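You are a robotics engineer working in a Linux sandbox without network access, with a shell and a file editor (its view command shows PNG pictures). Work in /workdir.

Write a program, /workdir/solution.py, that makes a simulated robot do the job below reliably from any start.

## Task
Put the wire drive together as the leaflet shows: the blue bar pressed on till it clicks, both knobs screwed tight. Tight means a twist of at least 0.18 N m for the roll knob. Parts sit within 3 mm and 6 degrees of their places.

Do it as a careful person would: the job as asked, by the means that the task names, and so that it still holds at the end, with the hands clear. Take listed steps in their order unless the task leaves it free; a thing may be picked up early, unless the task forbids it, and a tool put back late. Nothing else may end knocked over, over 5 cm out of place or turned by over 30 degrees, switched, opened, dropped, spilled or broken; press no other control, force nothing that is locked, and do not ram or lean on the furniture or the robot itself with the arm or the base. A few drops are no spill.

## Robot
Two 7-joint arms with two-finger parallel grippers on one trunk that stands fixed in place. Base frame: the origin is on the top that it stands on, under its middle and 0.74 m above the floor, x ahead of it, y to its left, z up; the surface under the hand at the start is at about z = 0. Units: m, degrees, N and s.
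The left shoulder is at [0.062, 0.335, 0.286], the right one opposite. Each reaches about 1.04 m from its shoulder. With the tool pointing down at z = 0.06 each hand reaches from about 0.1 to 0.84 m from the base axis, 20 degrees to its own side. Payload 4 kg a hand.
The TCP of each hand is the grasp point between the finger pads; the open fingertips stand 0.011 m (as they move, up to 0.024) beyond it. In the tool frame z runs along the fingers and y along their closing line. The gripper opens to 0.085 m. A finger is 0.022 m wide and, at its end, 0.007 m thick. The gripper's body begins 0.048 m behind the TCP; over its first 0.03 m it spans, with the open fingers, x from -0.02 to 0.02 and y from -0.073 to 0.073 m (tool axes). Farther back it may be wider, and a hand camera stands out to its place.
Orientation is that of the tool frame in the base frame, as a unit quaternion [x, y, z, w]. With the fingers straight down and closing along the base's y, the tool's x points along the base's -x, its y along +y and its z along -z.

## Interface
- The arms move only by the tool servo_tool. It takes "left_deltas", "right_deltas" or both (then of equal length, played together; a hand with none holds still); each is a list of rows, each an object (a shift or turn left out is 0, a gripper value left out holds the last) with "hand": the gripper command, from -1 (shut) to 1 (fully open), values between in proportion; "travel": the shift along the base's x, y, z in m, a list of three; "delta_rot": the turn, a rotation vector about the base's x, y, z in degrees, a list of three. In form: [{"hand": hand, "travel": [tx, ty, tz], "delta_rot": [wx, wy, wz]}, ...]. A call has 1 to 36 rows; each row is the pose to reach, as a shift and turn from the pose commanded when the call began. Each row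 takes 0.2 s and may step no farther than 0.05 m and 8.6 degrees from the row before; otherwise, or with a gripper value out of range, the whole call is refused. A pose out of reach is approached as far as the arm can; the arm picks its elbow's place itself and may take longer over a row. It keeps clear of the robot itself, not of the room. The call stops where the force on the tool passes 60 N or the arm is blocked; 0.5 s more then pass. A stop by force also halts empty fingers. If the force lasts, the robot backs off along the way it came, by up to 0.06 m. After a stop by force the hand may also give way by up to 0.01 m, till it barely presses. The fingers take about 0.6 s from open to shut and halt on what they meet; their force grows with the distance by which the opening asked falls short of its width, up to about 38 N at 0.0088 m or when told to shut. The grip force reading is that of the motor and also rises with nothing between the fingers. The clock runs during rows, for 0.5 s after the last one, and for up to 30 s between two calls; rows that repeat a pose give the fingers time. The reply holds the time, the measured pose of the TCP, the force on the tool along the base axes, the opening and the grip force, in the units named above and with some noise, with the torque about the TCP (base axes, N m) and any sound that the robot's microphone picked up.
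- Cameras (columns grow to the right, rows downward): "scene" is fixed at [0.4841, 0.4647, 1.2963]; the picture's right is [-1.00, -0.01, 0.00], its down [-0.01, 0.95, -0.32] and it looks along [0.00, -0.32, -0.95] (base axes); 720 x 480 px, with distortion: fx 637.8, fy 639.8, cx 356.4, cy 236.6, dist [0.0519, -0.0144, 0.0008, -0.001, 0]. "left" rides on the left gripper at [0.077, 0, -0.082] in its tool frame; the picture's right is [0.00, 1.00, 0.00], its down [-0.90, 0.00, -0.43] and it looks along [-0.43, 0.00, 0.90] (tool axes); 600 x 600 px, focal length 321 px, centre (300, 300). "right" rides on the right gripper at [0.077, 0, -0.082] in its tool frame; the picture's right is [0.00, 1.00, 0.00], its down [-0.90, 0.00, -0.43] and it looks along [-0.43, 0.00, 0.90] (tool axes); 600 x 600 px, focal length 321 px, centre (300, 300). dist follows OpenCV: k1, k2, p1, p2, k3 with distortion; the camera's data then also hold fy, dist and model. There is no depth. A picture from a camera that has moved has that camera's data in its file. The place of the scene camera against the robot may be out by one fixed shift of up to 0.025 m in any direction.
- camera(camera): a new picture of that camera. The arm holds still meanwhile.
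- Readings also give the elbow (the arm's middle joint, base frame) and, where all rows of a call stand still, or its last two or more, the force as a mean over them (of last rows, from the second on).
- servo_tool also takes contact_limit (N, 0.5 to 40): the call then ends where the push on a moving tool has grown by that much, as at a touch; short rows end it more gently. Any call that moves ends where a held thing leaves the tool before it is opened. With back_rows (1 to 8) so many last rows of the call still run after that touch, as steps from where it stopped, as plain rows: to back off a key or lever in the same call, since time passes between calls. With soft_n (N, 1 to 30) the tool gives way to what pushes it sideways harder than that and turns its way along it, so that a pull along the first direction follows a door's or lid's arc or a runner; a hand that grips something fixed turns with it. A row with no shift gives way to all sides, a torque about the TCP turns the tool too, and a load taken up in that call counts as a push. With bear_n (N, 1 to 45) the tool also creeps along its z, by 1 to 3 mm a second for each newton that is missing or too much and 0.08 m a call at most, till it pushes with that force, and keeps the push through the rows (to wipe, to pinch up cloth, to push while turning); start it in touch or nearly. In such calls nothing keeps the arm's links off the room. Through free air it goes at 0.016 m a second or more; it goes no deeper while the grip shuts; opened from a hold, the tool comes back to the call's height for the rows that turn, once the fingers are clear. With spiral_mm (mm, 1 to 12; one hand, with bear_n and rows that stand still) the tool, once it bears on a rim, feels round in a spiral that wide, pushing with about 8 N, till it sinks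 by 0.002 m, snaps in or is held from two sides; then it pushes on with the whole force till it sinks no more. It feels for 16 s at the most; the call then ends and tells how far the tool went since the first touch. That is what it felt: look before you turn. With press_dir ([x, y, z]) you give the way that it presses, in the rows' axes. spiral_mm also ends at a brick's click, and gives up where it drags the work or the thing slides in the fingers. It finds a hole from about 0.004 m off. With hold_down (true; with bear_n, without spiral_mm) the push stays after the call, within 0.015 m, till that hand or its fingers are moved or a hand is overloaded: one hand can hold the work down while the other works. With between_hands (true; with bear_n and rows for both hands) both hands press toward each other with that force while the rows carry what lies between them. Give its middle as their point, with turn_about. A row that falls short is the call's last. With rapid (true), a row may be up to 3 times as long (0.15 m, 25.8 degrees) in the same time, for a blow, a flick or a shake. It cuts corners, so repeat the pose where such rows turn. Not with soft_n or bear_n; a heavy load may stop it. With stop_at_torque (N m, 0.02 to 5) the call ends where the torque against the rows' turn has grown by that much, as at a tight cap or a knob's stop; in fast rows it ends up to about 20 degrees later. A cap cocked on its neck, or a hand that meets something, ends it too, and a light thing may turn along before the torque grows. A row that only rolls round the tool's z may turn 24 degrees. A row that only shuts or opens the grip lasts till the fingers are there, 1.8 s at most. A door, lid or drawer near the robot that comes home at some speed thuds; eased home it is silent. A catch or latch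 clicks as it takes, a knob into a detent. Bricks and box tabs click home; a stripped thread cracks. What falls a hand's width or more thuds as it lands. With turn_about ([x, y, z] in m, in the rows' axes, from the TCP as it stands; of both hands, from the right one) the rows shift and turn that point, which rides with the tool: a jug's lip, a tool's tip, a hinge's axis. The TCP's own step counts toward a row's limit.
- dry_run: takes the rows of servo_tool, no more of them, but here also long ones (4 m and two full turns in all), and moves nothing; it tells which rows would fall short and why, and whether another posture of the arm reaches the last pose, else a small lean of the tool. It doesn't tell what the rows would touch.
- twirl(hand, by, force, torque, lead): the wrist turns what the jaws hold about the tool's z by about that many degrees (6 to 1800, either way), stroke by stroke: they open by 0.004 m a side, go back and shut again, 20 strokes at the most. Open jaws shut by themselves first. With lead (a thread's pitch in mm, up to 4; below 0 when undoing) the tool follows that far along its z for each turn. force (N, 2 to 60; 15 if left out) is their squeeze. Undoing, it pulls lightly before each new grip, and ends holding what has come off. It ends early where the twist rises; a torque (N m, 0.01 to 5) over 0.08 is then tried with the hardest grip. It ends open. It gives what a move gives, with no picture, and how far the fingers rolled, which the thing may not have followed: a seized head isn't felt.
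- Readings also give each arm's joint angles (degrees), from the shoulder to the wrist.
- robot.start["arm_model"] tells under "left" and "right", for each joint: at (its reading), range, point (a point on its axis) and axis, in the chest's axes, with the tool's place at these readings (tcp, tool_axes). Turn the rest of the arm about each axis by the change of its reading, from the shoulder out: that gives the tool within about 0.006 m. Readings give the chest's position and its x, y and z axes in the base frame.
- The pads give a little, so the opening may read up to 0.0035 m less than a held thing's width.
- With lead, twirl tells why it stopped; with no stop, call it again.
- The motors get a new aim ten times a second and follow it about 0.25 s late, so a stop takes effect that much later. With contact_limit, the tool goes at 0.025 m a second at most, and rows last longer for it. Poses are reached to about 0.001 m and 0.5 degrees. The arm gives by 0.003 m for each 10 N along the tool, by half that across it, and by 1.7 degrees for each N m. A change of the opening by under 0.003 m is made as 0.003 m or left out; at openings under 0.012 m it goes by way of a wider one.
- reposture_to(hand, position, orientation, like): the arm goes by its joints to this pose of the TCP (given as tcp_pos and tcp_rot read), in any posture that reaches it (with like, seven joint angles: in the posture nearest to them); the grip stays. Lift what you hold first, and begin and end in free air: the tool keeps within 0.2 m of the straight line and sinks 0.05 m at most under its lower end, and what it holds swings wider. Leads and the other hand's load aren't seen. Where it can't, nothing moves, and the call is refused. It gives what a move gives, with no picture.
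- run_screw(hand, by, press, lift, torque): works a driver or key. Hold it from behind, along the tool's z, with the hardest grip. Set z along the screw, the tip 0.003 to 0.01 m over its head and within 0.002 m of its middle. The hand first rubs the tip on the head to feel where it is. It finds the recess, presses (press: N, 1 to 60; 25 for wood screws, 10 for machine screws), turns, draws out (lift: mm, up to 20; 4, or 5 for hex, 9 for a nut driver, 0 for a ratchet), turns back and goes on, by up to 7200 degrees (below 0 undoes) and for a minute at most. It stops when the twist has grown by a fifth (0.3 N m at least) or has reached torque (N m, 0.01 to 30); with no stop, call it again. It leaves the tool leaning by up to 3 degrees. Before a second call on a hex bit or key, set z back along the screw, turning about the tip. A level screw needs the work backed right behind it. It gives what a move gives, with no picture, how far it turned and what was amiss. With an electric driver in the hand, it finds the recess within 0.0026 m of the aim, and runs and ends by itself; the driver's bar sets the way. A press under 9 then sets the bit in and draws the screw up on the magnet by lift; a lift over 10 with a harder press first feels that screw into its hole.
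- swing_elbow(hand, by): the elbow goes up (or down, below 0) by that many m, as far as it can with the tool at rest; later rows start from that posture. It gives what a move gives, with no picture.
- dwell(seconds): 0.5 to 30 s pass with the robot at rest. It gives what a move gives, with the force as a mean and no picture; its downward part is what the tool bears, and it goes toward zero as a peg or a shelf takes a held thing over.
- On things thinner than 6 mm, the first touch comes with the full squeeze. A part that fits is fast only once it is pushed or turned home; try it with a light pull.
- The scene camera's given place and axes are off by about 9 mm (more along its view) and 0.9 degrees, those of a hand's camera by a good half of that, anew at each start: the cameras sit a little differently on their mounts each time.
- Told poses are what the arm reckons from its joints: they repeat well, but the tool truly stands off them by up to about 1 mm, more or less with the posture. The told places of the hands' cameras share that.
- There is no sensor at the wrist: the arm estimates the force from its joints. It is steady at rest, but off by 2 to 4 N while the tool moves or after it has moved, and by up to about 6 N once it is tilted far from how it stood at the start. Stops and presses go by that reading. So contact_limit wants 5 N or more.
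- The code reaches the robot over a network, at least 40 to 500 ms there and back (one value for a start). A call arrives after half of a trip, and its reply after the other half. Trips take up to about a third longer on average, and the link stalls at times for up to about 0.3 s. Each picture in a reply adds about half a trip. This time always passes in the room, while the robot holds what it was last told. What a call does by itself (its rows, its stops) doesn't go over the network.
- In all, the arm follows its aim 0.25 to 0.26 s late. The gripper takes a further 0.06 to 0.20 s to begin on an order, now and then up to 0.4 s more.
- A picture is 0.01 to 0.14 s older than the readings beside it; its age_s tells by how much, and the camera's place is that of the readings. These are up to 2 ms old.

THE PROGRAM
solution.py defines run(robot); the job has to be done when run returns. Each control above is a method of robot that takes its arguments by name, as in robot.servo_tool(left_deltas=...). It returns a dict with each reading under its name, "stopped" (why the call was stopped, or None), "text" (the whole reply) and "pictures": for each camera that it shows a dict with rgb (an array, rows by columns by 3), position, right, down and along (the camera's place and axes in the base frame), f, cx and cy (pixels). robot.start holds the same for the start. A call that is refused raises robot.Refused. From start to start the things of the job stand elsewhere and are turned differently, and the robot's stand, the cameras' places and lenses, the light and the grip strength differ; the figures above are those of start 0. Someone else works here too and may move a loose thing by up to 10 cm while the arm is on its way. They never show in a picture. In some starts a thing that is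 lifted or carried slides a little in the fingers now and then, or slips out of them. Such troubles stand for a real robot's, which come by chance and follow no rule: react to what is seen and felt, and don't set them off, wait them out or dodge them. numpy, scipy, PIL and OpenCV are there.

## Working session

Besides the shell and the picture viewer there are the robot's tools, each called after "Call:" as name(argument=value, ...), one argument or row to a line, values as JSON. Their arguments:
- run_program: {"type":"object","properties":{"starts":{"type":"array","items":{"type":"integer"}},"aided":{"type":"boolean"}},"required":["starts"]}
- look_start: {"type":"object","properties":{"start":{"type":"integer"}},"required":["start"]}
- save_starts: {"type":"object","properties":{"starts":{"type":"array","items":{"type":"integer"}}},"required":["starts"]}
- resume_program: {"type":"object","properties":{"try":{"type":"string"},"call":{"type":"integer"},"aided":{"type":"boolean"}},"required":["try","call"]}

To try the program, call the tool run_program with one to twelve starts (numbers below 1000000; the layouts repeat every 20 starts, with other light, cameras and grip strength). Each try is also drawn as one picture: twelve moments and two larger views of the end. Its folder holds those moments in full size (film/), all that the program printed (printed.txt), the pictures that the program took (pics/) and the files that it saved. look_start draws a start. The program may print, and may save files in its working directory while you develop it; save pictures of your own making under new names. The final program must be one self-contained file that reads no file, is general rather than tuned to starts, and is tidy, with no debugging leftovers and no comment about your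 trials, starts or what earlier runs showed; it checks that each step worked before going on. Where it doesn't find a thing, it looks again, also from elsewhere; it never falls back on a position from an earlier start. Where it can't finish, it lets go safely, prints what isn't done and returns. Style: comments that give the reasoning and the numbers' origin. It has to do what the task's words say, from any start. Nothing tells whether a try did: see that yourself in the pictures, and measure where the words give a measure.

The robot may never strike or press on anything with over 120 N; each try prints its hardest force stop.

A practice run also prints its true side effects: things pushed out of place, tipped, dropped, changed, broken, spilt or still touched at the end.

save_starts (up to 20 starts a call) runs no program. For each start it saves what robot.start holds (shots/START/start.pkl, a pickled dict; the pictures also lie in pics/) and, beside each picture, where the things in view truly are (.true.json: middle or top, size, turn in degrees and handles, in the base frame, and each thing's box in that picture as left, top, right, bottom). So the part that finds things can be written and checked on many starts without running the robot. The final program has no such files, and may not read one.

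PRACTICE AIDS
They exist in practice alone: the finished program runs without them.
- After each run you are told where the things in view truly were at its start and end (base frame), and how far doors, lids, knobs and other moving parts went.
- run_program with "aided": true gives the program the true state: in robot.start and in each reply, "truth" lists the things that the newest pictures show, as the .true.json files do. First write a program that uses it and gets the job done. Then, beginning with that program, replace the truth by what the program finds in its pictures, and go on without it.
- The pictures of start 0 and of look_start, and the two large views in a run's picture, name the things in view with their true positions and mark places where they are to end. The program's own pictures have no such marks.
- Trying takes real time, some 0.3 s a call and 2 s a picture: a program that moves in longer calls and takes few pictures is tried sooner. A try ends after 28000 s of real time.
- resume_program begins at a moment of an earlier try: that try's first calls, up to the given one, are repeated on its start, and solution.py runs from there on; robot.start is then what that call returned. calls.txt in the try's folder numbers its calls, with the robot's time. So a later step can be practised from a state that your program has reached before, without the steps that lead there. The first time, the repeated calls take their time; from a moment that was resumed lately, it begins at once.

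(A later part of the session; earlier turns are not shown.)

```bash
cd /workdir && cat build.sh && wc -l src/*.py && cat src/a_geometry.py
```

```text
#!/bin/bash
# build.sh final | build.sh [flag=value,...]
cd /workdir
if [ "$1" = final ]; then cat src/[a-z]_*.py > solution.py
else (cat src/[a-z]_*.py; sed "s/DEVFLAGS/$1/" dev/tail.py) > solution.py; fi
python3 -c "import ast;ast.parse(open('solution.py').read())" && wc -l solution.py
   390 src/a_geometry.py
   630 src/b_vision.py
   152 src/c_arm.py
   392 src/d_plan.py
   515 src/e_job.py
  2079 total
"""Put the wire drive together as its leaflet shows.

Both hand cameras survey the table for the leaflet and the drive's housing. The hand on the
leaflet's open side then does the work and the other one is parked. Its camera is calibrated
on the housing, and every part is measured on the table, again in the fingers, and once more
in its place. Parts that lie too far out, too close to something, or on their side are first
stood on a free spot.

Lengths are in mm and angles in degrees; only the calls to the robot use metres. A pose is a
4 x 4 matrix. Sizes of things and of the hand were measured in hand-camera pictures.
"""
import contextlib
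import functools
import itertools
import re
from collections import Counter, namedtuple

import cv2
import numpy as np
from numpy.linalg import inv, norm
from scipy.optimize import least_squares
from scipy.spatial.transform import Rotation

UP = np.array([0.0, 0.0, 1.0])
FULLY_OPEN = 85.0  # the gripper


class Setback(Exception):
    """One attempt failed; the step may be tried again."""


class Unfinished(Exception):
    """The job cannot be finished."""


# ---------------------------------------------------------------------------- geometry

def shift(x=0.0, y=0.0, z=0.0):
    pose = np.eye(4)
    pose[:3, 3] = x, y, z
    return pose


def turn(x=0.0, y=0.0, z=0.0):
    """The turn given by a rotation vector."""
    pose = np.eye(4)
    pose[:3, :3] = Rotation.from_rotvec([x, y, z], degrees=True).as_matrix()
    return pose


def nudge(values):
    return shift(*values[:3]) @ turn(*values[3:6])


def turn_of(pose):
    return Rotation.from_matrix(pose[:3, :3]).as_rotvec(degrees=True)


def yaw_of(pose):
    return np.degrees(np.arctan2(pose[1, 0], pose[0, 0]))


def apply(pose, points):
    return points @ pose[:3, :3].T + pose[:3, 3]


def unit(vector):
    return vector / np.maximum(norm(vector, axis=-1, keepdims=True), 1e-9)


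def angle_between(a, b):
    return np.degrees(np.arctan2(norm(np.cross(a, b)), a @ b))


def apart(a, b):
    """Distance between the origins of two poses."""
    return norm(a[:3, 3] - b[:3, 3])


def circle(count):
    angles = np.linspace(0, 2 * np.pi, count, endpoint=False)
    return np.c_[np.cos(angles), np.sin(angles), np.zeros(count)]


class Solid:
    """A box, or a drum round its own z axis."""

    def __init__(self, pose, half, is_round=False):
        self.pose, self.half, self.is_round = pose, np.array(half, float), is_round

    def moved(self, pose):
        return Solid(pose @ self.pose, self.half, self.is_round)

    def grown(self, margin):
        return Solid(self.pose, self.half + margin, self.is_round)

    def local(self, points):
        return (points - self.pose[:3, 3]) @ self.pose[:3, :3]

    def distance(self, points):
        """Distance of points from the surface, negative inside."""
        local = self.local(points)
        over = np.abs(local) - self.half
        if self.is_round:
            over = np.c_[np.hypot(local[:, 0], local[:, 1]) - self.half[0], over[:, 2]]
        return norm(np.maximum(over, 0), axis=1) + np.minimum(over.max(1), 0)

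    def hides(self, points, eye):
        """Which lines of sight from the eye to the points pass through the solid."""
        start = self.local(eye)
        way = self.local(points) - start + 1e-9
        low, high = (-self.half - start) / way, (self.half - start) / way
        enter, leave = np.minimum(low, high), np.maximum(low, high)
        if self.is_round:
            square = (way[:, :2] ** 2).sum(1)
            middle = -(way[:, :2] @ start[:2]) / square
            outside = (start[:2] @ start[:2] - self.half[0] ** 2) / square
            chord = np.sqrt(np.maximum(middle ** 2 - outside, 0))
            enter[:, :2], leave[:, :2] = (middle - chord)[:, None], (middle + chord)[:, None]
        enter, leave = enter.max(1), leave.min(1)
        return (enter < leave) & (enter < 1) & (leave > 0)

    def corners(self):
        if self.is_round:
            signs = np.vstack([circle(24) + UP, circle(24) - UP])
        else:
            signs = np.array(list(itertools.product((-1, 1), repeat=3)))
        return apply(self.pose, signs * self.half)

    def skin(self, step):
        """Points on the surface, no more than about `step` apart."""
        ticks = [np.linspace(-1, 1, int(np.ceil(2 * half / step)) + 1) for half in self.half]
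        grid = np.stack(np.meshgrid(*ticks), -1).reshape(-1, 3)
        grid = grid[np.abs(grid).max(1) == 1]
        if self.is_round:
            grid[:, :2] = unit(grid[:, :2]) * np.abs(grid[:, :2]).max(1, keepdims=True)
        return apply(self.pose, grid * self.half)

    def rims(self):
        """Points along the edges, the edges' directions and the two faces' normals (own axes)."""
        if self.is_round:
            out = np.tile(circle(int(3 * self.half[0]) + 8), (2, 1))
            ends = np.repeat([UP, -UP], len(out) // 2, axis=0)
            return (out + ends) * self.half, np.cross(UP, out), out, ends
        rows = []
        for axis, one, two in itertools.product(range(3), (-1, 1), (-1, 1)):
            along, first, second = np.roll(np.eye(3), -axis, axis=0) * [[1], [one], [two]]
            for share in np.linspace(-0.8, 0.8, int(min(self.half[axis], 20)) + 1):
                rows.append([(share * along + first + second) * self.half, along, first, second])
        return np.array(rows).transpose(1, 0, 2)

    def edges(self, eye, creases):
        """Points and directions of the outline, and of the creases between two seen faces."""
        eye = self.local(eye)
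        points, along, first, second = self.rims()
        sight = unit(eye - points)
        one, two = (first * sight).sum(1), (second * sight).sum(1)
        # A face seen nearly edge-on puts its crease too close to the outline to tell apart.
        shown = (one * two < 0) | (creases & (np.minimum(one, two) > 0.2))
        points, along = points[shown], along[shown]
        if self.is_round and np.hypot(*eye[:2]) > 2 * self.half[0] and self.half[2] > 3:
            share = self.half[0] / np.hypot(*eye[:2])
            toward = unit(eye * [1, 1, 0])
            for side, level in itertools.product((-1, 1), (-0.6, 0, 0.6)):
                out = share * toward + side * np.sqrt(1 - share ** 2) * np.cross(UP, toward)
                points = np.vstack([points, (out + level * UP) * self.half])
                along = np.vstack([along, UP])
        return apply(self.pose, points), along @ self.pose[:3, :3].T

    def mouths(self):
        """Points and directions of the two rims, for a solid that stands for a hole."""
        points, along, _, _ = self.rims()
        level = along[:, 2] == 0
        return apply(self.pose, points[level]), along[level] @ self.pose[:3, :3].T


def box(x0, x1, y0, y1, z0, z1):
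    low, high = np.minimum([x0, y0, z0], [x1, y1, z1]), np.maximum([x0, y0, z0], [x1, y1, z1])
    return Solid(shift(*(low + high) / 2), (high - low) / 2)


def block(length, width, z0, z1, x=0.0, y=0.0):
    return box(x - length / 2, x + length / 2, y - width / 2, y + width / 2, z0, z1)


def drum(radius, z0, z1, x=0.0, y=0.0):
    return Solid(shift(x, y, (z0 + z1) / 2), (radius, radius, (z1 - z0) / 2), True)


def rod(radius, start, end):
    way = np.subtract(end, start)
    axis = unit(np.cross(UP, way)) * angle_between(UP, way)
    pose = shift(*np.add(start, end) / 2) @ turn(*axis)
    return Solid(pose, (radius, radius, norm(way) / 2), True)


def placed(solids, pose, margin=0.0):
    return [solid.moved(pose).grown(margin) for solid in solids]


def room_from(solids, points):
    return functools.reduce(np.minimum, (solid.distance(points) for solid in solids))


def hidden_by(solids, points, eye):
    hidden = np.zeros(len(points), bool)
    for solid in solids:
        hidden |= solid.hides(points, eye)
    return hidden


# ---------------------------------------------------------------------------- the things

class Shape:
    """Solids, the holes through them, and which of them show as edges in a picture."""

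    def __init__(self, solids, holes=(), traced=None):
        self.solids, self.holes, self.traced = solids, holes, traced

    def edges(self, eye):
        pieces = [solid.edges(eye, creases=not self.traced) for solid in self.traced or self.solids]
        pieces += [hole.mouths() for hole in self.holes]
        points, along = (np.vstack(column) for column in zip(*pieces))
        shown = ~hidden_by([solid.grown(-0.3) for solid in self.solids], points, eye)
        return points[shown], along[shown]


# The housing's frame: origin on the table under the guide's socket, x along the wire, y away
# from the motor. Its place is measured on the four black collars and the socket's mouth.
SHAFTS, PINS = [(34, 19.1), (-34, 19.1)], [(34, -15.5), (-34, -15.5)]
PIN_TOP = 80.5
COLLARS = ([drum(11.9, 58, 61, *at) for at in SHAFTS] + [drum(8.9, 58, 61, *at) for at in PINS])
HOUSING = Shape(
    [box(-76, 76, -44, 47, 48, 58), box(-64, 64, -42, 40, 0, 48), block(172, 22, 0, 5),
     rod(21, (-25, -125, 28), (-25, -40, 28)), block(25, 18.5, 58, 62.2), *COLLARS]
    + [solid for at in SHAFTS for solid in (block(12.6, 12.6, 61, 71, *at), drum(4, 71, PIN_TOP, *at))]
    + [solid for at in PINS for solid in (drum(5.6, 61, 73.5, *at), drum(3.4, 73.5, PIN_TOP, *at))]
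    + [solid for side in (-1, 1) for solid in (block(14, 14, 58, 73, 69 * side),
                                               rod(3, (52 * side, 0, 67), (85 * side, 0, 67)))],
    holes=[block(19.2, 13.1, 58, 62.2)], traced=COLLARS)

# The leaflet is an A3 board, 265 high, that leans back by 30 degrees on a foot. Its frame:
# origin in the middle of the board's lower edge, x along that edge, y to the back.
LEAFLET_LENGTH, LEAFLET_LEAN = 420, 30


def leaflet_solids(pose, length):
    """Board and foot, grown by the 5 mm to which their place is known."""
    return placed([box(-length / 2, length / 2, 0, 6, 0, 306).moved(turn(x=-LEAFLET_LEAN)),
                   box(-length / 2, length / 2, 0, 195, 0, 4)], pose, 5)


# Points on the lines that rule the print into two rows of four panels, and on the shadow at its foot.
RULES = apply(turn(x=-LEAFLET_LEAN), np.array(
    [(x, 0, z) for x in np.linspace(-201, 201, 5) for z in range(15, 275, 5)]
    + [(x, 0, z) for x in range(-200, 201, 10) for z in (3, 12, 144, 276)]))

# The robot's own post with its clamp and pole, and the feet of the arms.
STAND = [drum(52, 0, 72), box(-75, 66, -33, 33, 70, 97), drum(45, 97, 400, -55),
         drum(50, 0, 300, 60, 335), drum(50, 0, 300, 60, -335)]


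# A line along which the pads can close squarely, a part's width there, and where each pad can touch it.
Pinch = namedtuple('Pinch', 'line width faces')


class Kind(Shape):
    """A kind of part. Its frame has its origin in the middle of the part, z up.

    The solids and holes are given from its underside, and as pictures show them: chamfers
    set their edges in a little. `period` is the turn after which it looks and fits the same,
    0 if it is round. `topples` are the other ways in which it can lie. Of its `seats` on the
    housing it first meets something `entry` higher up, and drops by itself to `drop` above.
    To put it there the fingertips hold it `tips` above its underside, at one of the `offsets`
    from its middle; to right it, the pads close on a point `waist` above its underside.
    """

    def __init__(self, name, height, solids, holes, period, topples, seats, entry, drop,
                 tips, offsets, waist):
        centred = shift(z=-height / 2)
        super().__init__(placed(solids, centred), placed(holes, centred))
        self.name, self.height, self.period = name, height, period
        self.seats = [shift(x, y, z + height / 2) for x, y, z in seats]
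        self.entry, self.drop = entry, drop
        self.tips, self.offsets, self.waist = tips - height / 2, offsets, waist - height / 2
        self.is_round = solids[0].is_round
        self.is_roll = self.is_round and len(solids) == 1  # the same either way up
        self.skin = np.vstack([solid.skin(4) for solid in self.solids])
        # Points 3.5 mm under the surface, which surely show the part's colour and lie in nothing else.
        core = np.vstack([solid.grown(-3.5).skin(12) for solid in self.solids if solid.half.min() > 3.5])
        self.core = core[np.min([np.ones(len(core))] + [hole.distance(core) for hole in self.holes], 0) > 0]
        self.corners = np.vstack([solid.corners() for solid in self.solids])
        self.corners[:, 2] *= height / np.ptp(self.corners[:, 2])
        self.rests = [self.resting(pose) for pose in [np.eye(4), *topples]]
        # How it may be let go. A roll falls flat from a slant of 40 degrees; it would stay on its rim from 70.
        slants = [self.resting(turn(y=tilt)) for tilt in (20, 40, 140, 160, 180) if self.is_roll]
        self.lyings = np.array([rest @ turn(z=spin) for rest in self.rests + slants
                                for spin in range(0, 360, 10 if self.is_round and abs(rest[2, 2]) < 0.99 else 360)])
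        lines = np.vstack([circle(36 if self.is_round else 4), UP, -UP])
        skin = np.vstack([solid.skin(1) for solid in self.solids])
        self.pinches = [Pinch(line, np.ptp(self.corners @ line),
                              [skin[along > along.max() - 0.1] for along in (skin @ line, skin @ -line)])
                        for line in lines if np.ptp(self.corners @ line) < FULLY_OPEN]

    def resting(self, pose):
        """The same pose, raised or lowered till the part touches the table."""
        return shift(z=-apply(pose, self.corners)[:, 2].min()) @ pose

    def standing_at(self, point):
        return Part(self, shift(*point[:2]) @ self.rests[0])

    def quarter_turns(self, pose):
        """How often the hand must turn the part about a level closing line to right it.

        The bar is too long to be pinched by its ends, so from its side it goes on end first.
        """
        if pose[2, 2] > 0.9 or self.is_roll and abs(pose[2, 2]) > 0.7:
            return 0
        return 2 if pose[2, 2] < -0.9 or self is BAR and abs(pose[2, 1]) > 0.9 else 1

    def settled(self, pose):
        """How the part comes to lie when it is let go on the table in this pose."""
        falls_flat = self.is_roll and pose[2, 2] < 0.99 and not self.quarter_turns(pose)
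        return shift(*pose[:2, 3]) @ self.rests[0] if falls_flat else pose


ANY_FACE = [turn(x=90), turn(x=-90), turn(y=90), turn(y=-90), turn(x=180)]
ON_RIDGE = [turn(x=137.5), turn(x=-137.5)]  # the bar also rests on its ridge and one upper edge
GUIDE = Kind('wire guide', 26, [block(17.2, 11.6, 0.45, 25.55)], [], 180, ANY_FACE,
             [(0, 0, 58)], entry=4.2, drop=0, tips=9, offsets=[0], waist=19)
DRIVE = Kind('drive roll', 12, [drum(18, 0.1, 11.9)], [block(13.9, 13.9, 0.1, 11.9)], 90, [turn(y=90)],
             [(*at, 61) for at in SHAFTS], entry=10, drop=0, tips=3.5, offsets=[0, -4, 4], waist=19)
PRESSURE = Kind('pressure roll', 12, [drum(15, 0.45, 11.55)], [drum(6.2, 0.45, 11.55)], 0, [turn(y=90)],
                [(*at, 61) for at in PINS], entry=12.5, drop=0, tips=3.5, offsets=[0, -5, 5], waist=19)
BAR = Kind('keeper bar', 15.5, [block(92, 15.9, 0.3, 12.7), block(43.3, 7.9, 12.7, 15.1)],
           [drum(4, 0.3, 12.7, x) for x in (-34, 34)], 180, ANY_FACE + ON_RIDGE,
           [(0, -15.5, 74)], entry=6.5, drop=2.5, tips=3, offsets=[0, -22, 22], waist=19)
KNOB = Kind('roll knob', 31, [drum(11.3, 0.5, 3.3), drum(7.7, 3.3, 16.9), drum(13.5, 16.9, 30.5)], [], 0,
            [turn(y=86), turn(y=-86), turn(y=180)],
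            [(*at, 73) for at in SHAFTS], entry=7.5, drop=7.5, tips=19, offsets=[0], waist=24)
KINDS = [GUIDE, DRIVE, PRESSURE, BAR, KNOB]  # the leaflet's order
BUSH = np.array([9.0, 0.0, -4.0])  # the brass bush on the guide's narrow faces, nearer its underside


class Part:
    def __init__(self, kind, pose, trust=0.0, is_perched=False):
        self.kind, self.pose = kind, pose
        self.trust = trust  # up to 1.5 for one close picture that shows all its edges
        self.is_perched = is_perched  # on or against something, rather than flat on the table

    def solids(self, margin=0.0):
        return placed(self.kind.solids, self.pose, margin)

    def is_upright(self):
        return self.pose[2, 2] > 0.95

    def overlaps(self, other):
        """Whether the two lie so much in one place that they must be one thing."""
        points = apply(other.pose, other.kind.skin)
        return apart(self.pose, other.pose) < 12 or min(solid.distance(points).min() for solid in self.solids()) < -3


# ---------------------------------------------------------------------------- the hand

DOWN = turn(y=180)  # the tool pointing down, closing along y, its camera toward -x
PAD_HALF_WIDTH = 11.0
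CAMERA = np.array([77.0, 0.0, -82.0])


def fingertip(opening):
    """How far the fingertips stand beyond the TCP; they swing on links 57 mm long."""
    return min(np.sqrt(57.1 ** 2 - (opening / 2 - 4.9) ** 2) - 32, 24.0)


def finger_solids(opening, tip=None):
    """Pads, their backings, inner links, heels and outer links, in the tool's frame."""
    tip, half, solids = tip or fingertip(opening), opening / 2, []
    heel = np.array([0, half + 25.7, tip - 51])
    knee = np.array([0, 60, heel[2] - np.sqrt(47.7 ** 2 - (60 - heel[1]) ** 2)])
    for side in (-1, 1):
        solids += [box(-x, x, side * half, side * (half + thick), tip - back, tip - front)
                   for x, thick, back, front in ((PAD_HALF_WIDTH, 7.5, 38, 0), (7.5, 14.5, 46, 6.5),
                                                 (19.5, 15, 80, 39), (14, 33, 58, 44))]
        solids.append(rod(9, heel * [1, side, 1], knee * [1, side, 1]))
    return solids


# The links' cranks, the body, its front, the box on its back, the camera, and the wrist's plate.
PALM = [block(24, 134, -100, -62), drum(44, -310, -95), block(40, 80, -100, -48),
        box(-58, -30, -19, 19, -123, -82), box(40, 101, -17, 17, -140, -80), box(0, 86, -46, 46, -176, -139)]
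```

```bash
cd /workdir && cat src/b_vision.py | head -420
```

```text
# ---------------------------------------------------------------------------- pictures

def filled(outlines, size):
    """A mask of the convex hulls of several sets of pixels."""
    mask = np.zeros(size, np.uint8)
    for outline in outlines:
        cv2.fillConvexPoly(mask, cv2.convexHull(np.round(outline * 16).astype(np.int32)), 1, shift=4)
    return mask


class View:
    """A picture of a hand camera, with the pose and opening of that hand."""

    def __init__(self, picture, arm):
        self.rgb = picture['rgb'].astype(np.float32)
        self.focal = picture['f']
        self.centre = np.array([picture['cx'], picture['cy']]) - 0.5  # pixels count from their middles
        axes = np.array([picture['right'], picture['down'], picture['along']]).T
        self.told = shift(*np.array(picture['position']) * 1000)
        self.told[:3, :3] = Rotation.from_matrix(axes).as_matrix()
        self.arm, self.tool, self.opening = arm, arm.pose, arm.opening

    @property
    def pose(self):
        return self.arm.offset @ self.told @ self.arm.mount

    @property
    def eye(self):
        return self.pose[:3, 3]

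    def hand(self, margin):
        return placed(finger_solids(self.opening) + PALM[:3], self.tool, margin)

    def pixels(self, points):
        """Project points that are given in the camera's frame."""
        return points[..., :2] / np.maximum(points[..., 2:], 1) * self.focal + self.centre

    def project(self, points):
        return self.pixels(apply(inv(self.pose), points))

    def rays(self, pixels):
        flat = (pixels - self.centre) / self.focal
        return unit(np.c_[flat, np.ones(len(flat))] @ self.pose[:3, :3].T)

    def on_level(self, pixels, z):
        """Where the pixels' rays come down to height z; very far off if they never do."""
        rays = self.rays(pixels)
        return self.eye + rays * ((z - self.eye[2]) / np.minimum(rays[:, 2], -1e-3))[:, None]

    def detail_at(self, point):
        return self.focal / norm(point - self.eye, axis=-1)

    def inside(self, pixels, border=0):
        return ((pixels > border) & (pixels < np.array(self.rgb.shape[1::-1]) - 1 - border)).all(-1)

    def sample(self, pixels, image=None):
        """The picture's values at a two-dimensional array of pixels."""
        return cv2.remap(self.rgb if image is None else image, pixels.astype(np.float32), None,
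                         cv2.INTER_LINEAR, borderMode=cv2.BORDER_REPLICATE)

    def silhouette(self, solids):
        return filled([self.project(solid.corners()) for solid in solids], self.rgb.shape[:2])

    def expected_edges(self, shape, in_camera, others):
        """The shape's edge points that nothing hides, with their pixels and normals there."""
        points, along = shape.edges(inv(in_camera)[:3, 3])
        pixels = self.pixels(apply(in_camera, points))
        tangents = unit(self.pixels(apply(in_camera, points + 0.1 * along)) - pixels)
        shown = self.inside(pixels, 8)
        shown &= ~hidden_by(others + self.hand(1.0), apply(self.pose @ in_camera, points), self.eye)
        return points[shown], pixels[shown], (tangents[:, ::-1] * [-1, 1])[shown]

    def find_edges(self, pixels, normals, reach):
        """Offset and strength of the best step in colour within `reach` pixels along each normal."""
        offsets = np.arange(-reach - 2, reach + 2.01, 0.25)
        lines = pixels[:, None] + offsets[:, None] * normals[:, None]
        beside = (normals[:, ::-1] * [-1, 1])[:, None]
        profiles = sum(self.sample(lines + side * beside) for side in (-1, 0, 1)) / 3
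        profiles = cv2.GaussianBlur(profiles, (9, 1), 2.0)
        steps = norm(profiles[:, 10:-6] - profiles[:, 6:-10], axis=2)
        offsets = offsets[8:-8]
        before, here, after = steps[:, :-2], steps[:, 1:-1], steps[:, 2:]
        peaks = np.where((here >= before) & (here > after), here, 0)
        rows = np.arange(len(pixels))
        best = (peaks * np.exp(-(offsets[1:-1] / reach) ** 2)).argmax(1)
        bend = np.minimum((before - 2 * here + after)[rows, best], -1e-6)
        between = np.clip(0.5 * (before - after)[rows, best] / bend, -0.5, 0.5)
        return offsets[1:-1][best] + 0.25 * between, peaks[rows, best]


# ---------------------------------------------------------------------------- fitting shapes

FAINT_EDGE, CLEAR_EDGE = 4.0, 14.0  # grey levels per pixel; the grain stays under the first
Match = namedtuple('Match', 'view points pixels normals weights')


def match_edges(view, shape, in_camera, others, reach):
    points, pixels, normals = view.expected_edges(shape, in_camera, others)
    if len(points) < 8:
        return Match(view, points, pixels, normals, np.zeros(len(points)))
    offsets, strengths = view.find_edges(pixels, normals, reach)
    weights = np.clip((strengths - FAINT_EDGE) / (CLEAR_EDGE - FAINT_EDGE), 0, 1)
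    return Match(view, points, pixels + offsets[:, None] * normals, normals, weights)


def misses(match, in_camera):
    """By how many pixels the shape's edges miss those in the picture."""
    pixels = match.view.pixels(apply(in_camera, match.points))
    return ((pixels - match.pixels) * match.normals).sum(1)


def support(match, in_camera):
    """The share of the expected edge points that the picture bears out."""
    good = (np.abs(misses(match, in_camera)) < 1.0) & (match.weights > 0)
    return good.sum() / max(len(good), 20)


def adjust(matches, in_camera, spread, start=None):
    """The values for which in_camera(values, view) explains the matches best.

    `spread` tells how far each value may be expected to be from zero. Neighbouring edge
    points err together, so each counts as good to a pixel only; stray ones fade out.
    """
    def residuals(values):
        miss = np.concatenate([misses(m, in_camera(values, m.view)) * m.weights for m in matches])
        return np.r_[np.sign(miss) * 0.6 * np.sqrt(np.log1p((miss / 0.6) ** 2)), values / spread]

    start = np.zeros(len(spread)) if start is None else start
    return least_squares(residuals, start, x_scale=np.minimum(spread, 1.0), max_nfev=20).x


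def fit_pose(views, shape, pose, spread, others=(), axes=None, start=None):
    """Refine a pose by small shifts and turns along `axes`; returns it with its support."""
    axes = np.eye(4) if axes is None else axes
    pivot = shift(*pose[:3, 3]) @ shift(*-axes[:3, 3]) @ axes
    spread = np.maximum(spread, 1e-3)

    def in_camera(values, view):
        return inv(view.pose) @ pivot @ nudge(values) @ inv(pivot) @ pose

    values = np.zeros(6) if start is None else start
    for reach in (3.5, 2.5, 1.75):
        matches = [match_edges(view, shape, in_camera(values, view), list(others), reach)
                   for view in views]
        values = adjust(matches, in_camera, spread, values)
    borne_out = np.mean([support(match, in_camera(values, match.view)) for match in matches])
    return views[0].pose @ in_camera(values, views[0]), borne_out


def edge_scores(view, shape, poses, others):
    """For each of many nearby poses, how many of its edge points lie on steps in the picture."""
    middle = poses[len(poses) // 2]
    points, _, normals = view.expected_edges(shape, inv(view.pose) @ middle, others)
    if not len(points):
        return np.zeros(len(poses))
    in_camera = inv(view.pose) @ np.array(poses)
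    pixels = view.pixels(np.einsum('nij,pj->npi', in_camera[:, :3, :3], points) + in_camera[:, None, :3, 3])
    soft = cv2.GaussianBlur(view.rgb, (0, 0), 1.0)
    steps = norm(view.sample(pixels + normals, soft) - view.sample(pixels - normals, soft), axis=2)
    return np.tanh(steps / (2 * CLEAR_EDGE)).sum(1)


def best_pose(views, shape, poses, others=()):
    """The one of many nearby poses whose edges lie best on those in the pictures."""
    return poses[np.argmax(sum(edge_scores(view, shape, poses, list(others)) for view in views))]


# ---------------------------------------------------------------------------- finding things

def find_leaflet(views):
    """The leaflet's pose and a length that surely covers it, or None.

    Its print is the only rich pattern over the table, so features matched between pictures
    of one camera lie mostly on one leaning plane.
    """
    sift, features, points = cv2.SIFT_create(contrastThreshold=0.02), [], [np.zeros((0, 3))]
    for view in views:
        spots, looks = sift.detectAndCompute(view.rgb.mean(2).astype(np.uint8), None)
        if len(spots) > 10:
            features.append((view, view.rays(np.array([spot.pt for spot in spots])), looks))
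    for (one, rays_one, looks_one), (two, rays_two, looks_two) in itertools.combinations(features, 2):
        if one.arm is not two.arm:
            continue
        pairs = np.array([(a.queryIdx, a.trainIdx)
                          for a, b in cv2.BFMatcher().knnMatch(looks_one, looks_two, k=2)
                          if a.distance < 0.8 * b.distance], int).reshape(-1, 2)
        first, second, baseline = rays_one[pairs[:, 0]], rays_two[pairs[:, 1]], two.eye - one.eye
        across = np.cross(first, second)
        depth = (np.cross(baseline, second) * across).sum(1) / ((across ** 2).sum(1) + 1e-9)
        meet = (np.abs(unit(across) @ baseline) < 4) & (norm(across, axis=1) > 0.1)
        points.append((one.eye + depth[:, None] * first)[meet & (depth > 100) & (depth < 900)])
    points = np.vstack(points)
    points = points[(points[:, 2] > 20) & (points[:, 2] < 275)]
    if len(points) < 30:
        return None
    planes = []
    for yaw in range(360):
        local = apply(turn(z=-yaw), points)
        foot = local[:, 1] - local[:, 2] * np.tan(np.radians(LEAFLET_LEAN))
        near = np.abs(foot - foot[:, None]) < 7
        on_plane = near[near.sum(1).argmax()]
        planes.append((on_plane.sum(), yaw, np.median(foot[on_plane]), local[on_plane, 0]))
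    count, yaw, foot, along = max(planes, key=lambda plane: plane[0])
    first, last = np.percentile(along, [3, 97])  # stray matches lie on the plane too
    if count < 30 or not 0.6 < (last - first) / LEAFLET_LENGTH < 1.05:
        return None
    # The print's features lie about 10 mm left of the board's middle.
    return turn(z=yaw) @ shift((first + last) / 2 + 10, foot), 2 * LEAFLET_LENGTH - (last - first)


def trace_leaflet(views, rough):
    """The leaflet's pose, starting up to 40 mm off along it.

    The board's own edges may hardly show against the table, but its thin dark rules always do.
    """
    poses = np.array([rough @ shift(x, y) @ turn(z=yaw) for yaw in np.arange(-1.5, 1.6, 0.5)
                      for x in range(-40, 41, 2) for y in range(-12, 17, 2)])
    points, scores = np.array([apply(pose, RULES) for pose in poses]), 0
    for view in views:
        dents = cv2.morphologyEx(np.log(view.rgb.mean(2) + 20), cv2.MORPH_BLACKHAT, np.ones((5, 5)))
        dents = cv2.GaussianBlur(np.minimum(dents, 0.1), (0, 0), 1.0)
        middle = points[len(poses) // 2]
        shown = view.inside(view.project(middle), 10) & ~hidden_by(view.hand(3), middle, view.eye)
        if shown.any():
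            scores += view.sample(view.project(points[:, shown]), dents).sum(1)
    return poses[np.argmax(scores)]


def find_housing(views, leaflet):
    """Likely poses of the housing, best first: a light plate with four dark collars and a dark motor."""
    cell = 3.0
    xs, ys = np.meshgrid(np.arange(0, 900, cell), np.arange(-550, 550, cell))
    level = np.stack([xs, ys, np.full_like(xs, 60)], -1)
    maps = []
    for view in views:
        pixels = view.project(level)
        blocked = hidden_by(leaflet + view.hand(0), level.reshape(-1, 3), view.eye)
        # Glints on the steel are clipped so that they do not outweigh the dark marks.
        grey = np.minimum(view.sample(pixels, cv2.GaussianBlur(view.rgb.mean(2), (0, 0), 0.8)), 150)
        maps.append((grey, view.inside(pixels) & ~blocked.reshape(xs.shape)))
    ticks = np.arange(-36, 37) * cell
    patch = np.stack([*np.meshgrid(ticks, ticks), np.zeros((len(ticks),) * 2)], -1).reshape(-1, 3)
    yaws, scores = range(0, 360, 10), []
    for yaw in yaws:
        local = apply(turn(z=-yaw), patch)
        motor = block(20, 38, -1, 1, -25, -81).distance(local) < 0
        collars = np.min([collar.distance(local + 60 * UP) for collar in COLLARS], axis=0) < -0.5
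        used = motor | (block(120, 82, -1, 1, 0, 1).distance(local) < 0)
        light = ~(motor | collars)
        pattern = unit((light - light[used].mean()) * used).reshape(len(ticks), -1)
        window, total = used.reshape(pattern.shape).astype(np.float32), 0
        for grey, seen in maps:
            sums = cv2.filter2D(grey, -1, window)
            scatter = cv2.filter2D(grey * grey, -1, window) - sums * sums / used.sum()
            likeness = cv2.filter2D(grey, -1, pattern) / np.sqrt(np.abs(scatter) + 100 * used.sum())
            # Uncalibrated cameras disagree by up to 10 mm.
            total = total + cv2.blur(cv2.dilate(np.maximum(likeness * seen, 0) ** 4, None), (5, 5))
        scores.append(total)
    scores, poses = np.array(scores), []
    for _ in range(3):
        index, row, column = np.unravel_index(scores.argmax(), scores.shape)
        poses.append(shift(xs[row, column], ys[row, column]) @ turn(z=yaws[index]))
        scores[:, np.hypot(xs - xs[row, column], ys - ys[row, column]) < 60] = 0
    return poses


def housing_in(view, guess):
    """The housing's pose as one close picture shows it, starting up to 20 mm and 8 degrees off."""
    steps = np.arange(-20, 21, 2.0)
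    pose = best_pose([view], HOUSING, [shift(x, y) @ guess @ turn(z=yaw) for yaw in range(-8, 9, 2)
                                     for x in steps for y in steps])
    return fit_pose([view], HOUSING, pose, (5, 5, 8, 0, 0, 3))


def told_offset(views):
    """The shift that brings a camera's told places in line with its tool's.

    They differ by about 1 mm along the base's axes, which shows as the hand turns.
    """
    seats = np.array([apply(inv(view.tool), view.told[:3, 3]) for view in views])
    terms = np.vstack([np.c_[view.tool[:3, :3].T, np.eye(3)] for view in views])
    return shift(*np.linalg.lstsq(terms, (seats.mean(0) - seats).ravel(), rcond=0.2)[0][:2])


def calibrate(views, sightings):
    """The camera's true seat on the hand and the housing's pose, from several sightings.

    The housing stands on the table, at z = 0. The camera's told place is off by some
    millimetres and half a degree.
    """
    def in_camera(values, view):
        return inv(view.pose @ nudge(values)) @ shift(*values[6:8]) @ rough @ turn(z=values[8])

    rough = shift(*sightings[0][:2, 3]) @ turn(z=yaw_of(sightings[0]))
    spread, values = np.array([8, 8, 8, 1, 1, 1, 20, 20, 5.0]), None
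    seen = [inv(view.pose) @ pose for view, pose in zip(views, sightings)]
    for reach in (2.0, 2.5, 1.75):
        matches = [match_edges(view, HOUSING, pose, [], reach) for view, pose in zip(views, seen)]
        values = adjust(matches, in_camera, spread, values)
        seen = [in_camera(values, view) for view in views]
    supports = [support(match, pose) for match, pose in zip(matches, seen)]
    return nudge(values), shift(*values[6:8]) @ rough @ turn(z=values[8]), supports


class Tints:
    """A picture's colours against the table's, which takes out the light's cast and shadows.

    In logarithms of colour ratios the grey and black parts are 0.2 bluer than the beige
    table, brass is 0.5 or more less blue, and the red and blue parts stand out further still.
    """

    def __init__(self, view, fixtures):
        rows, columns = view.rgb.shape[:2]
        coarse = np.stack(np.meshgrid(np.arange(0.5, columns, 2), np.arange(0.5, rows, 2)), -1)
        ground = view.on_level(coarse.reshape(-1, 2), 0)
        free = (norm(ground, axis=1) < 1100) & ~hidden_by(fixtures + view.hand(2.5), ground, view.eye)
        self.free = np.kron(free.reshape(coarse.shape[:2]), np.ones((2, 2))) > 0
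        red, green, blue = np.log(cv2.GaussianBlur(view.rgb, (0, 0), 0.7) + 8).transpose(2, 0, 1)
        light, red, blue = (red + green + blue) / 3, red - green, blue - (red + green) / 2
        # Floor and walls are bluer than the table, so its tint is found in the yellower pixels.
        usual = np.percentile(blue[self.free], 25) if self.free.any() else 0
        plain = self.free & (np.abs(blue - usual) < 0.09)
        self.light, self.red, self.blue = (self.against(channel, plain) for channel in (light, red, blue))
        # A glint bleaches a roll's face to any tint, but makes it lighter than the unshaded table.
        self.glint = self.against(light, plain & (self.light > -0.05) & (self.light < 0.3)) > 0.14
        self.table = (self.free & (np.abs(self.blue) < 0.09) & (np.abs(self.red) < 0.15)
                      & (self.light > -1) & ~self.glint)

    @staticmethod
    def against(channel, mask):
        """A channel less its mean over the mask's pixels near by."""
        weights, overall = mask.astype(np.float32), float((channel * mask).sum() / max(mask.sum(), 1))
        total, weight = (cv2.blur(image, (121, 121)) for image in (channel * weights, weights))
        return channel - (total + 1e-3 * overall) / (weight + 1e-3)

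    def of(self, kind):
        """The pixels that may belong to such a part."""
        grey = ((self.blue > 0.09) | (self.red < -0.15)) & (self.blue < 0.5) & (self.red < 0.3)
        brass = (self.blue < -0.25) & (self.red < 0.45)
        return {GUIDE: (self.red > 0.33) & (self.red > -self.blue), BAR: self.blue > 0.45, DRIVE: brass | self.glint,
                KNOB: (grey & (self.light < 0)) | (self.light < -1), PRESSURE: grey | self.glint}[kind]


def best_silhouette(view, kind, rest, middle, votes):
    """Of the poses near a point that rest in one way, the one whose silhouette gathers most votes.

    Votes and silhouettes are cast on the point's level, where a shift hardly changes their shape.
    """
    def cast(points):
        rays = points - view.eye
        return view.eye + rays * (middle[2] - view.eye[2]) / np.minimum(rays[:, 2:], -1)

    cell, radius = 1 / view.detail_at(middle), norm(kind.corners, axis=1).max()
    ticks = np.arange(-2.5 * radius - 4, 2.5 * radius + 4, cell)
    level = middle + np.stack([*np.meshgrid(ticks, ticks), np.zeros((len(ticks),) * 2)], -1)
    pixels = view.project(level)
    votes = view.sample(pixels, votes) * view.inside(pixels)
    start = view.on_level(view.project(middle[None]), rest[2, 3])[0]
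    period = 1 if kind.is_round and abs(rest[2, 2]) > 0.9 else 180
    best = (0, None)
    for yaw in range(0, period, 4 if kind is BAR else 10):
        pose = shift(*start[:2]) @ turn(z=yaw) @ rest
        stamp = filled([(cast(solid.corners()) - level[0, 0])[:, :2] / cell
                        for solid in placed(kind.solids, pose)], votes.shape)
        left, top, width, height = cv2.boundingRect(stamp)
        if width:
            stamp = stamp[top:top + height, left:left + width].astype(np.float32)
            _, gain, _, at = cv2.minMaxLoc(cv2.matchTemplate(votes, stamp, cv2.TM_CCORR))
            if gain > best[0]:
                moved = np.subtract(at, (left, top)) * cell * (view.eye - start)[2] / (view.eye - middle)[2]
                best = (gain, shift(*moved) @ pose)
    return best


def squared_up(view, kind, pose):
    """The pose, a drive roll's being turned to fit its square hole.

    Seen from straight above, all level edges in that hole run along its sides.
    """
    if kind is not DRIVE or abs(pose[2, 2]) < 0.7:
        return pose
    xs, ys = np.meshgrid(*[np.arange(-13, 13.1, 0.5)] * 2)
    top = view.sample(view.project(apply(pose, np.stack([xs, ys, np.full_like(xs, kind.height / 2)], -1))))
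    slopes = cv2.Sobel(top, -1, 1, 0, ksize=5) + 1j * cv2.Sobel(top, -1, 0, 1, ksize=5)
    slopes = slopes[np.hypot(xs, ys) < 12]
    return pose @ turn(z=np.angle((np.abs(slopes) * np.exp(4j * np.angle(slopes))).sum(), deg=True) / 4)


def in_sight(view, part, others):
    """The share of a part that lies inside the picture with nothing before it."""
    points = apply(part.pose, part.kind.corners)
    return np.mean(view.inside(view.project(points), 4) & ~hidden_by(others + view.hand(1), points, view.eye))


def bush_shown(view, tints, pose):
    """How much less red a guide is where this pose has its bush than at its other end."""
    bush = BUSH * [np.sign(apply(inv(pose), view.eye)[0]), 1, 1]
    ring = 2 * circle(8)[:, ::-1]
    here, there = view.sample(view.project(apply(pose, np.array([bush + ring, bush * [1, 1, -1] + ring]))), tints.red)
    return np.mean(there - here)


def ridge_belied(view, pose, others):
    """Whether a close picture shows a bar's ridge on the other face than this pose has it.

    The ridge's edges make steps of 13 grey levels and more; the flat underside has none over 4.
    """
    facing = unit(apply(inv(pose), view.eye))[2]
    if facing < 0:
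        pose = pose @ shift(z=-2.5) @ turn(x=180)  # the body stays where it is
    points, pixels, normals = view.expected_edges(BAR, inv(view.pose) @ pose, others)
    on_ridge = points[:, 2] > 6
    if abs(facing) < 0.3 or on_ridge.sum() < 10 or view.detail_at(pose[:3, 3]) < 1:
        return False
    strengths = view.find_edges(pixels[on_ridge], normals[on_ridge], 1.75)[1]
    return (np.percentile(strengths, 75) > 8) != (facing > 0)
```

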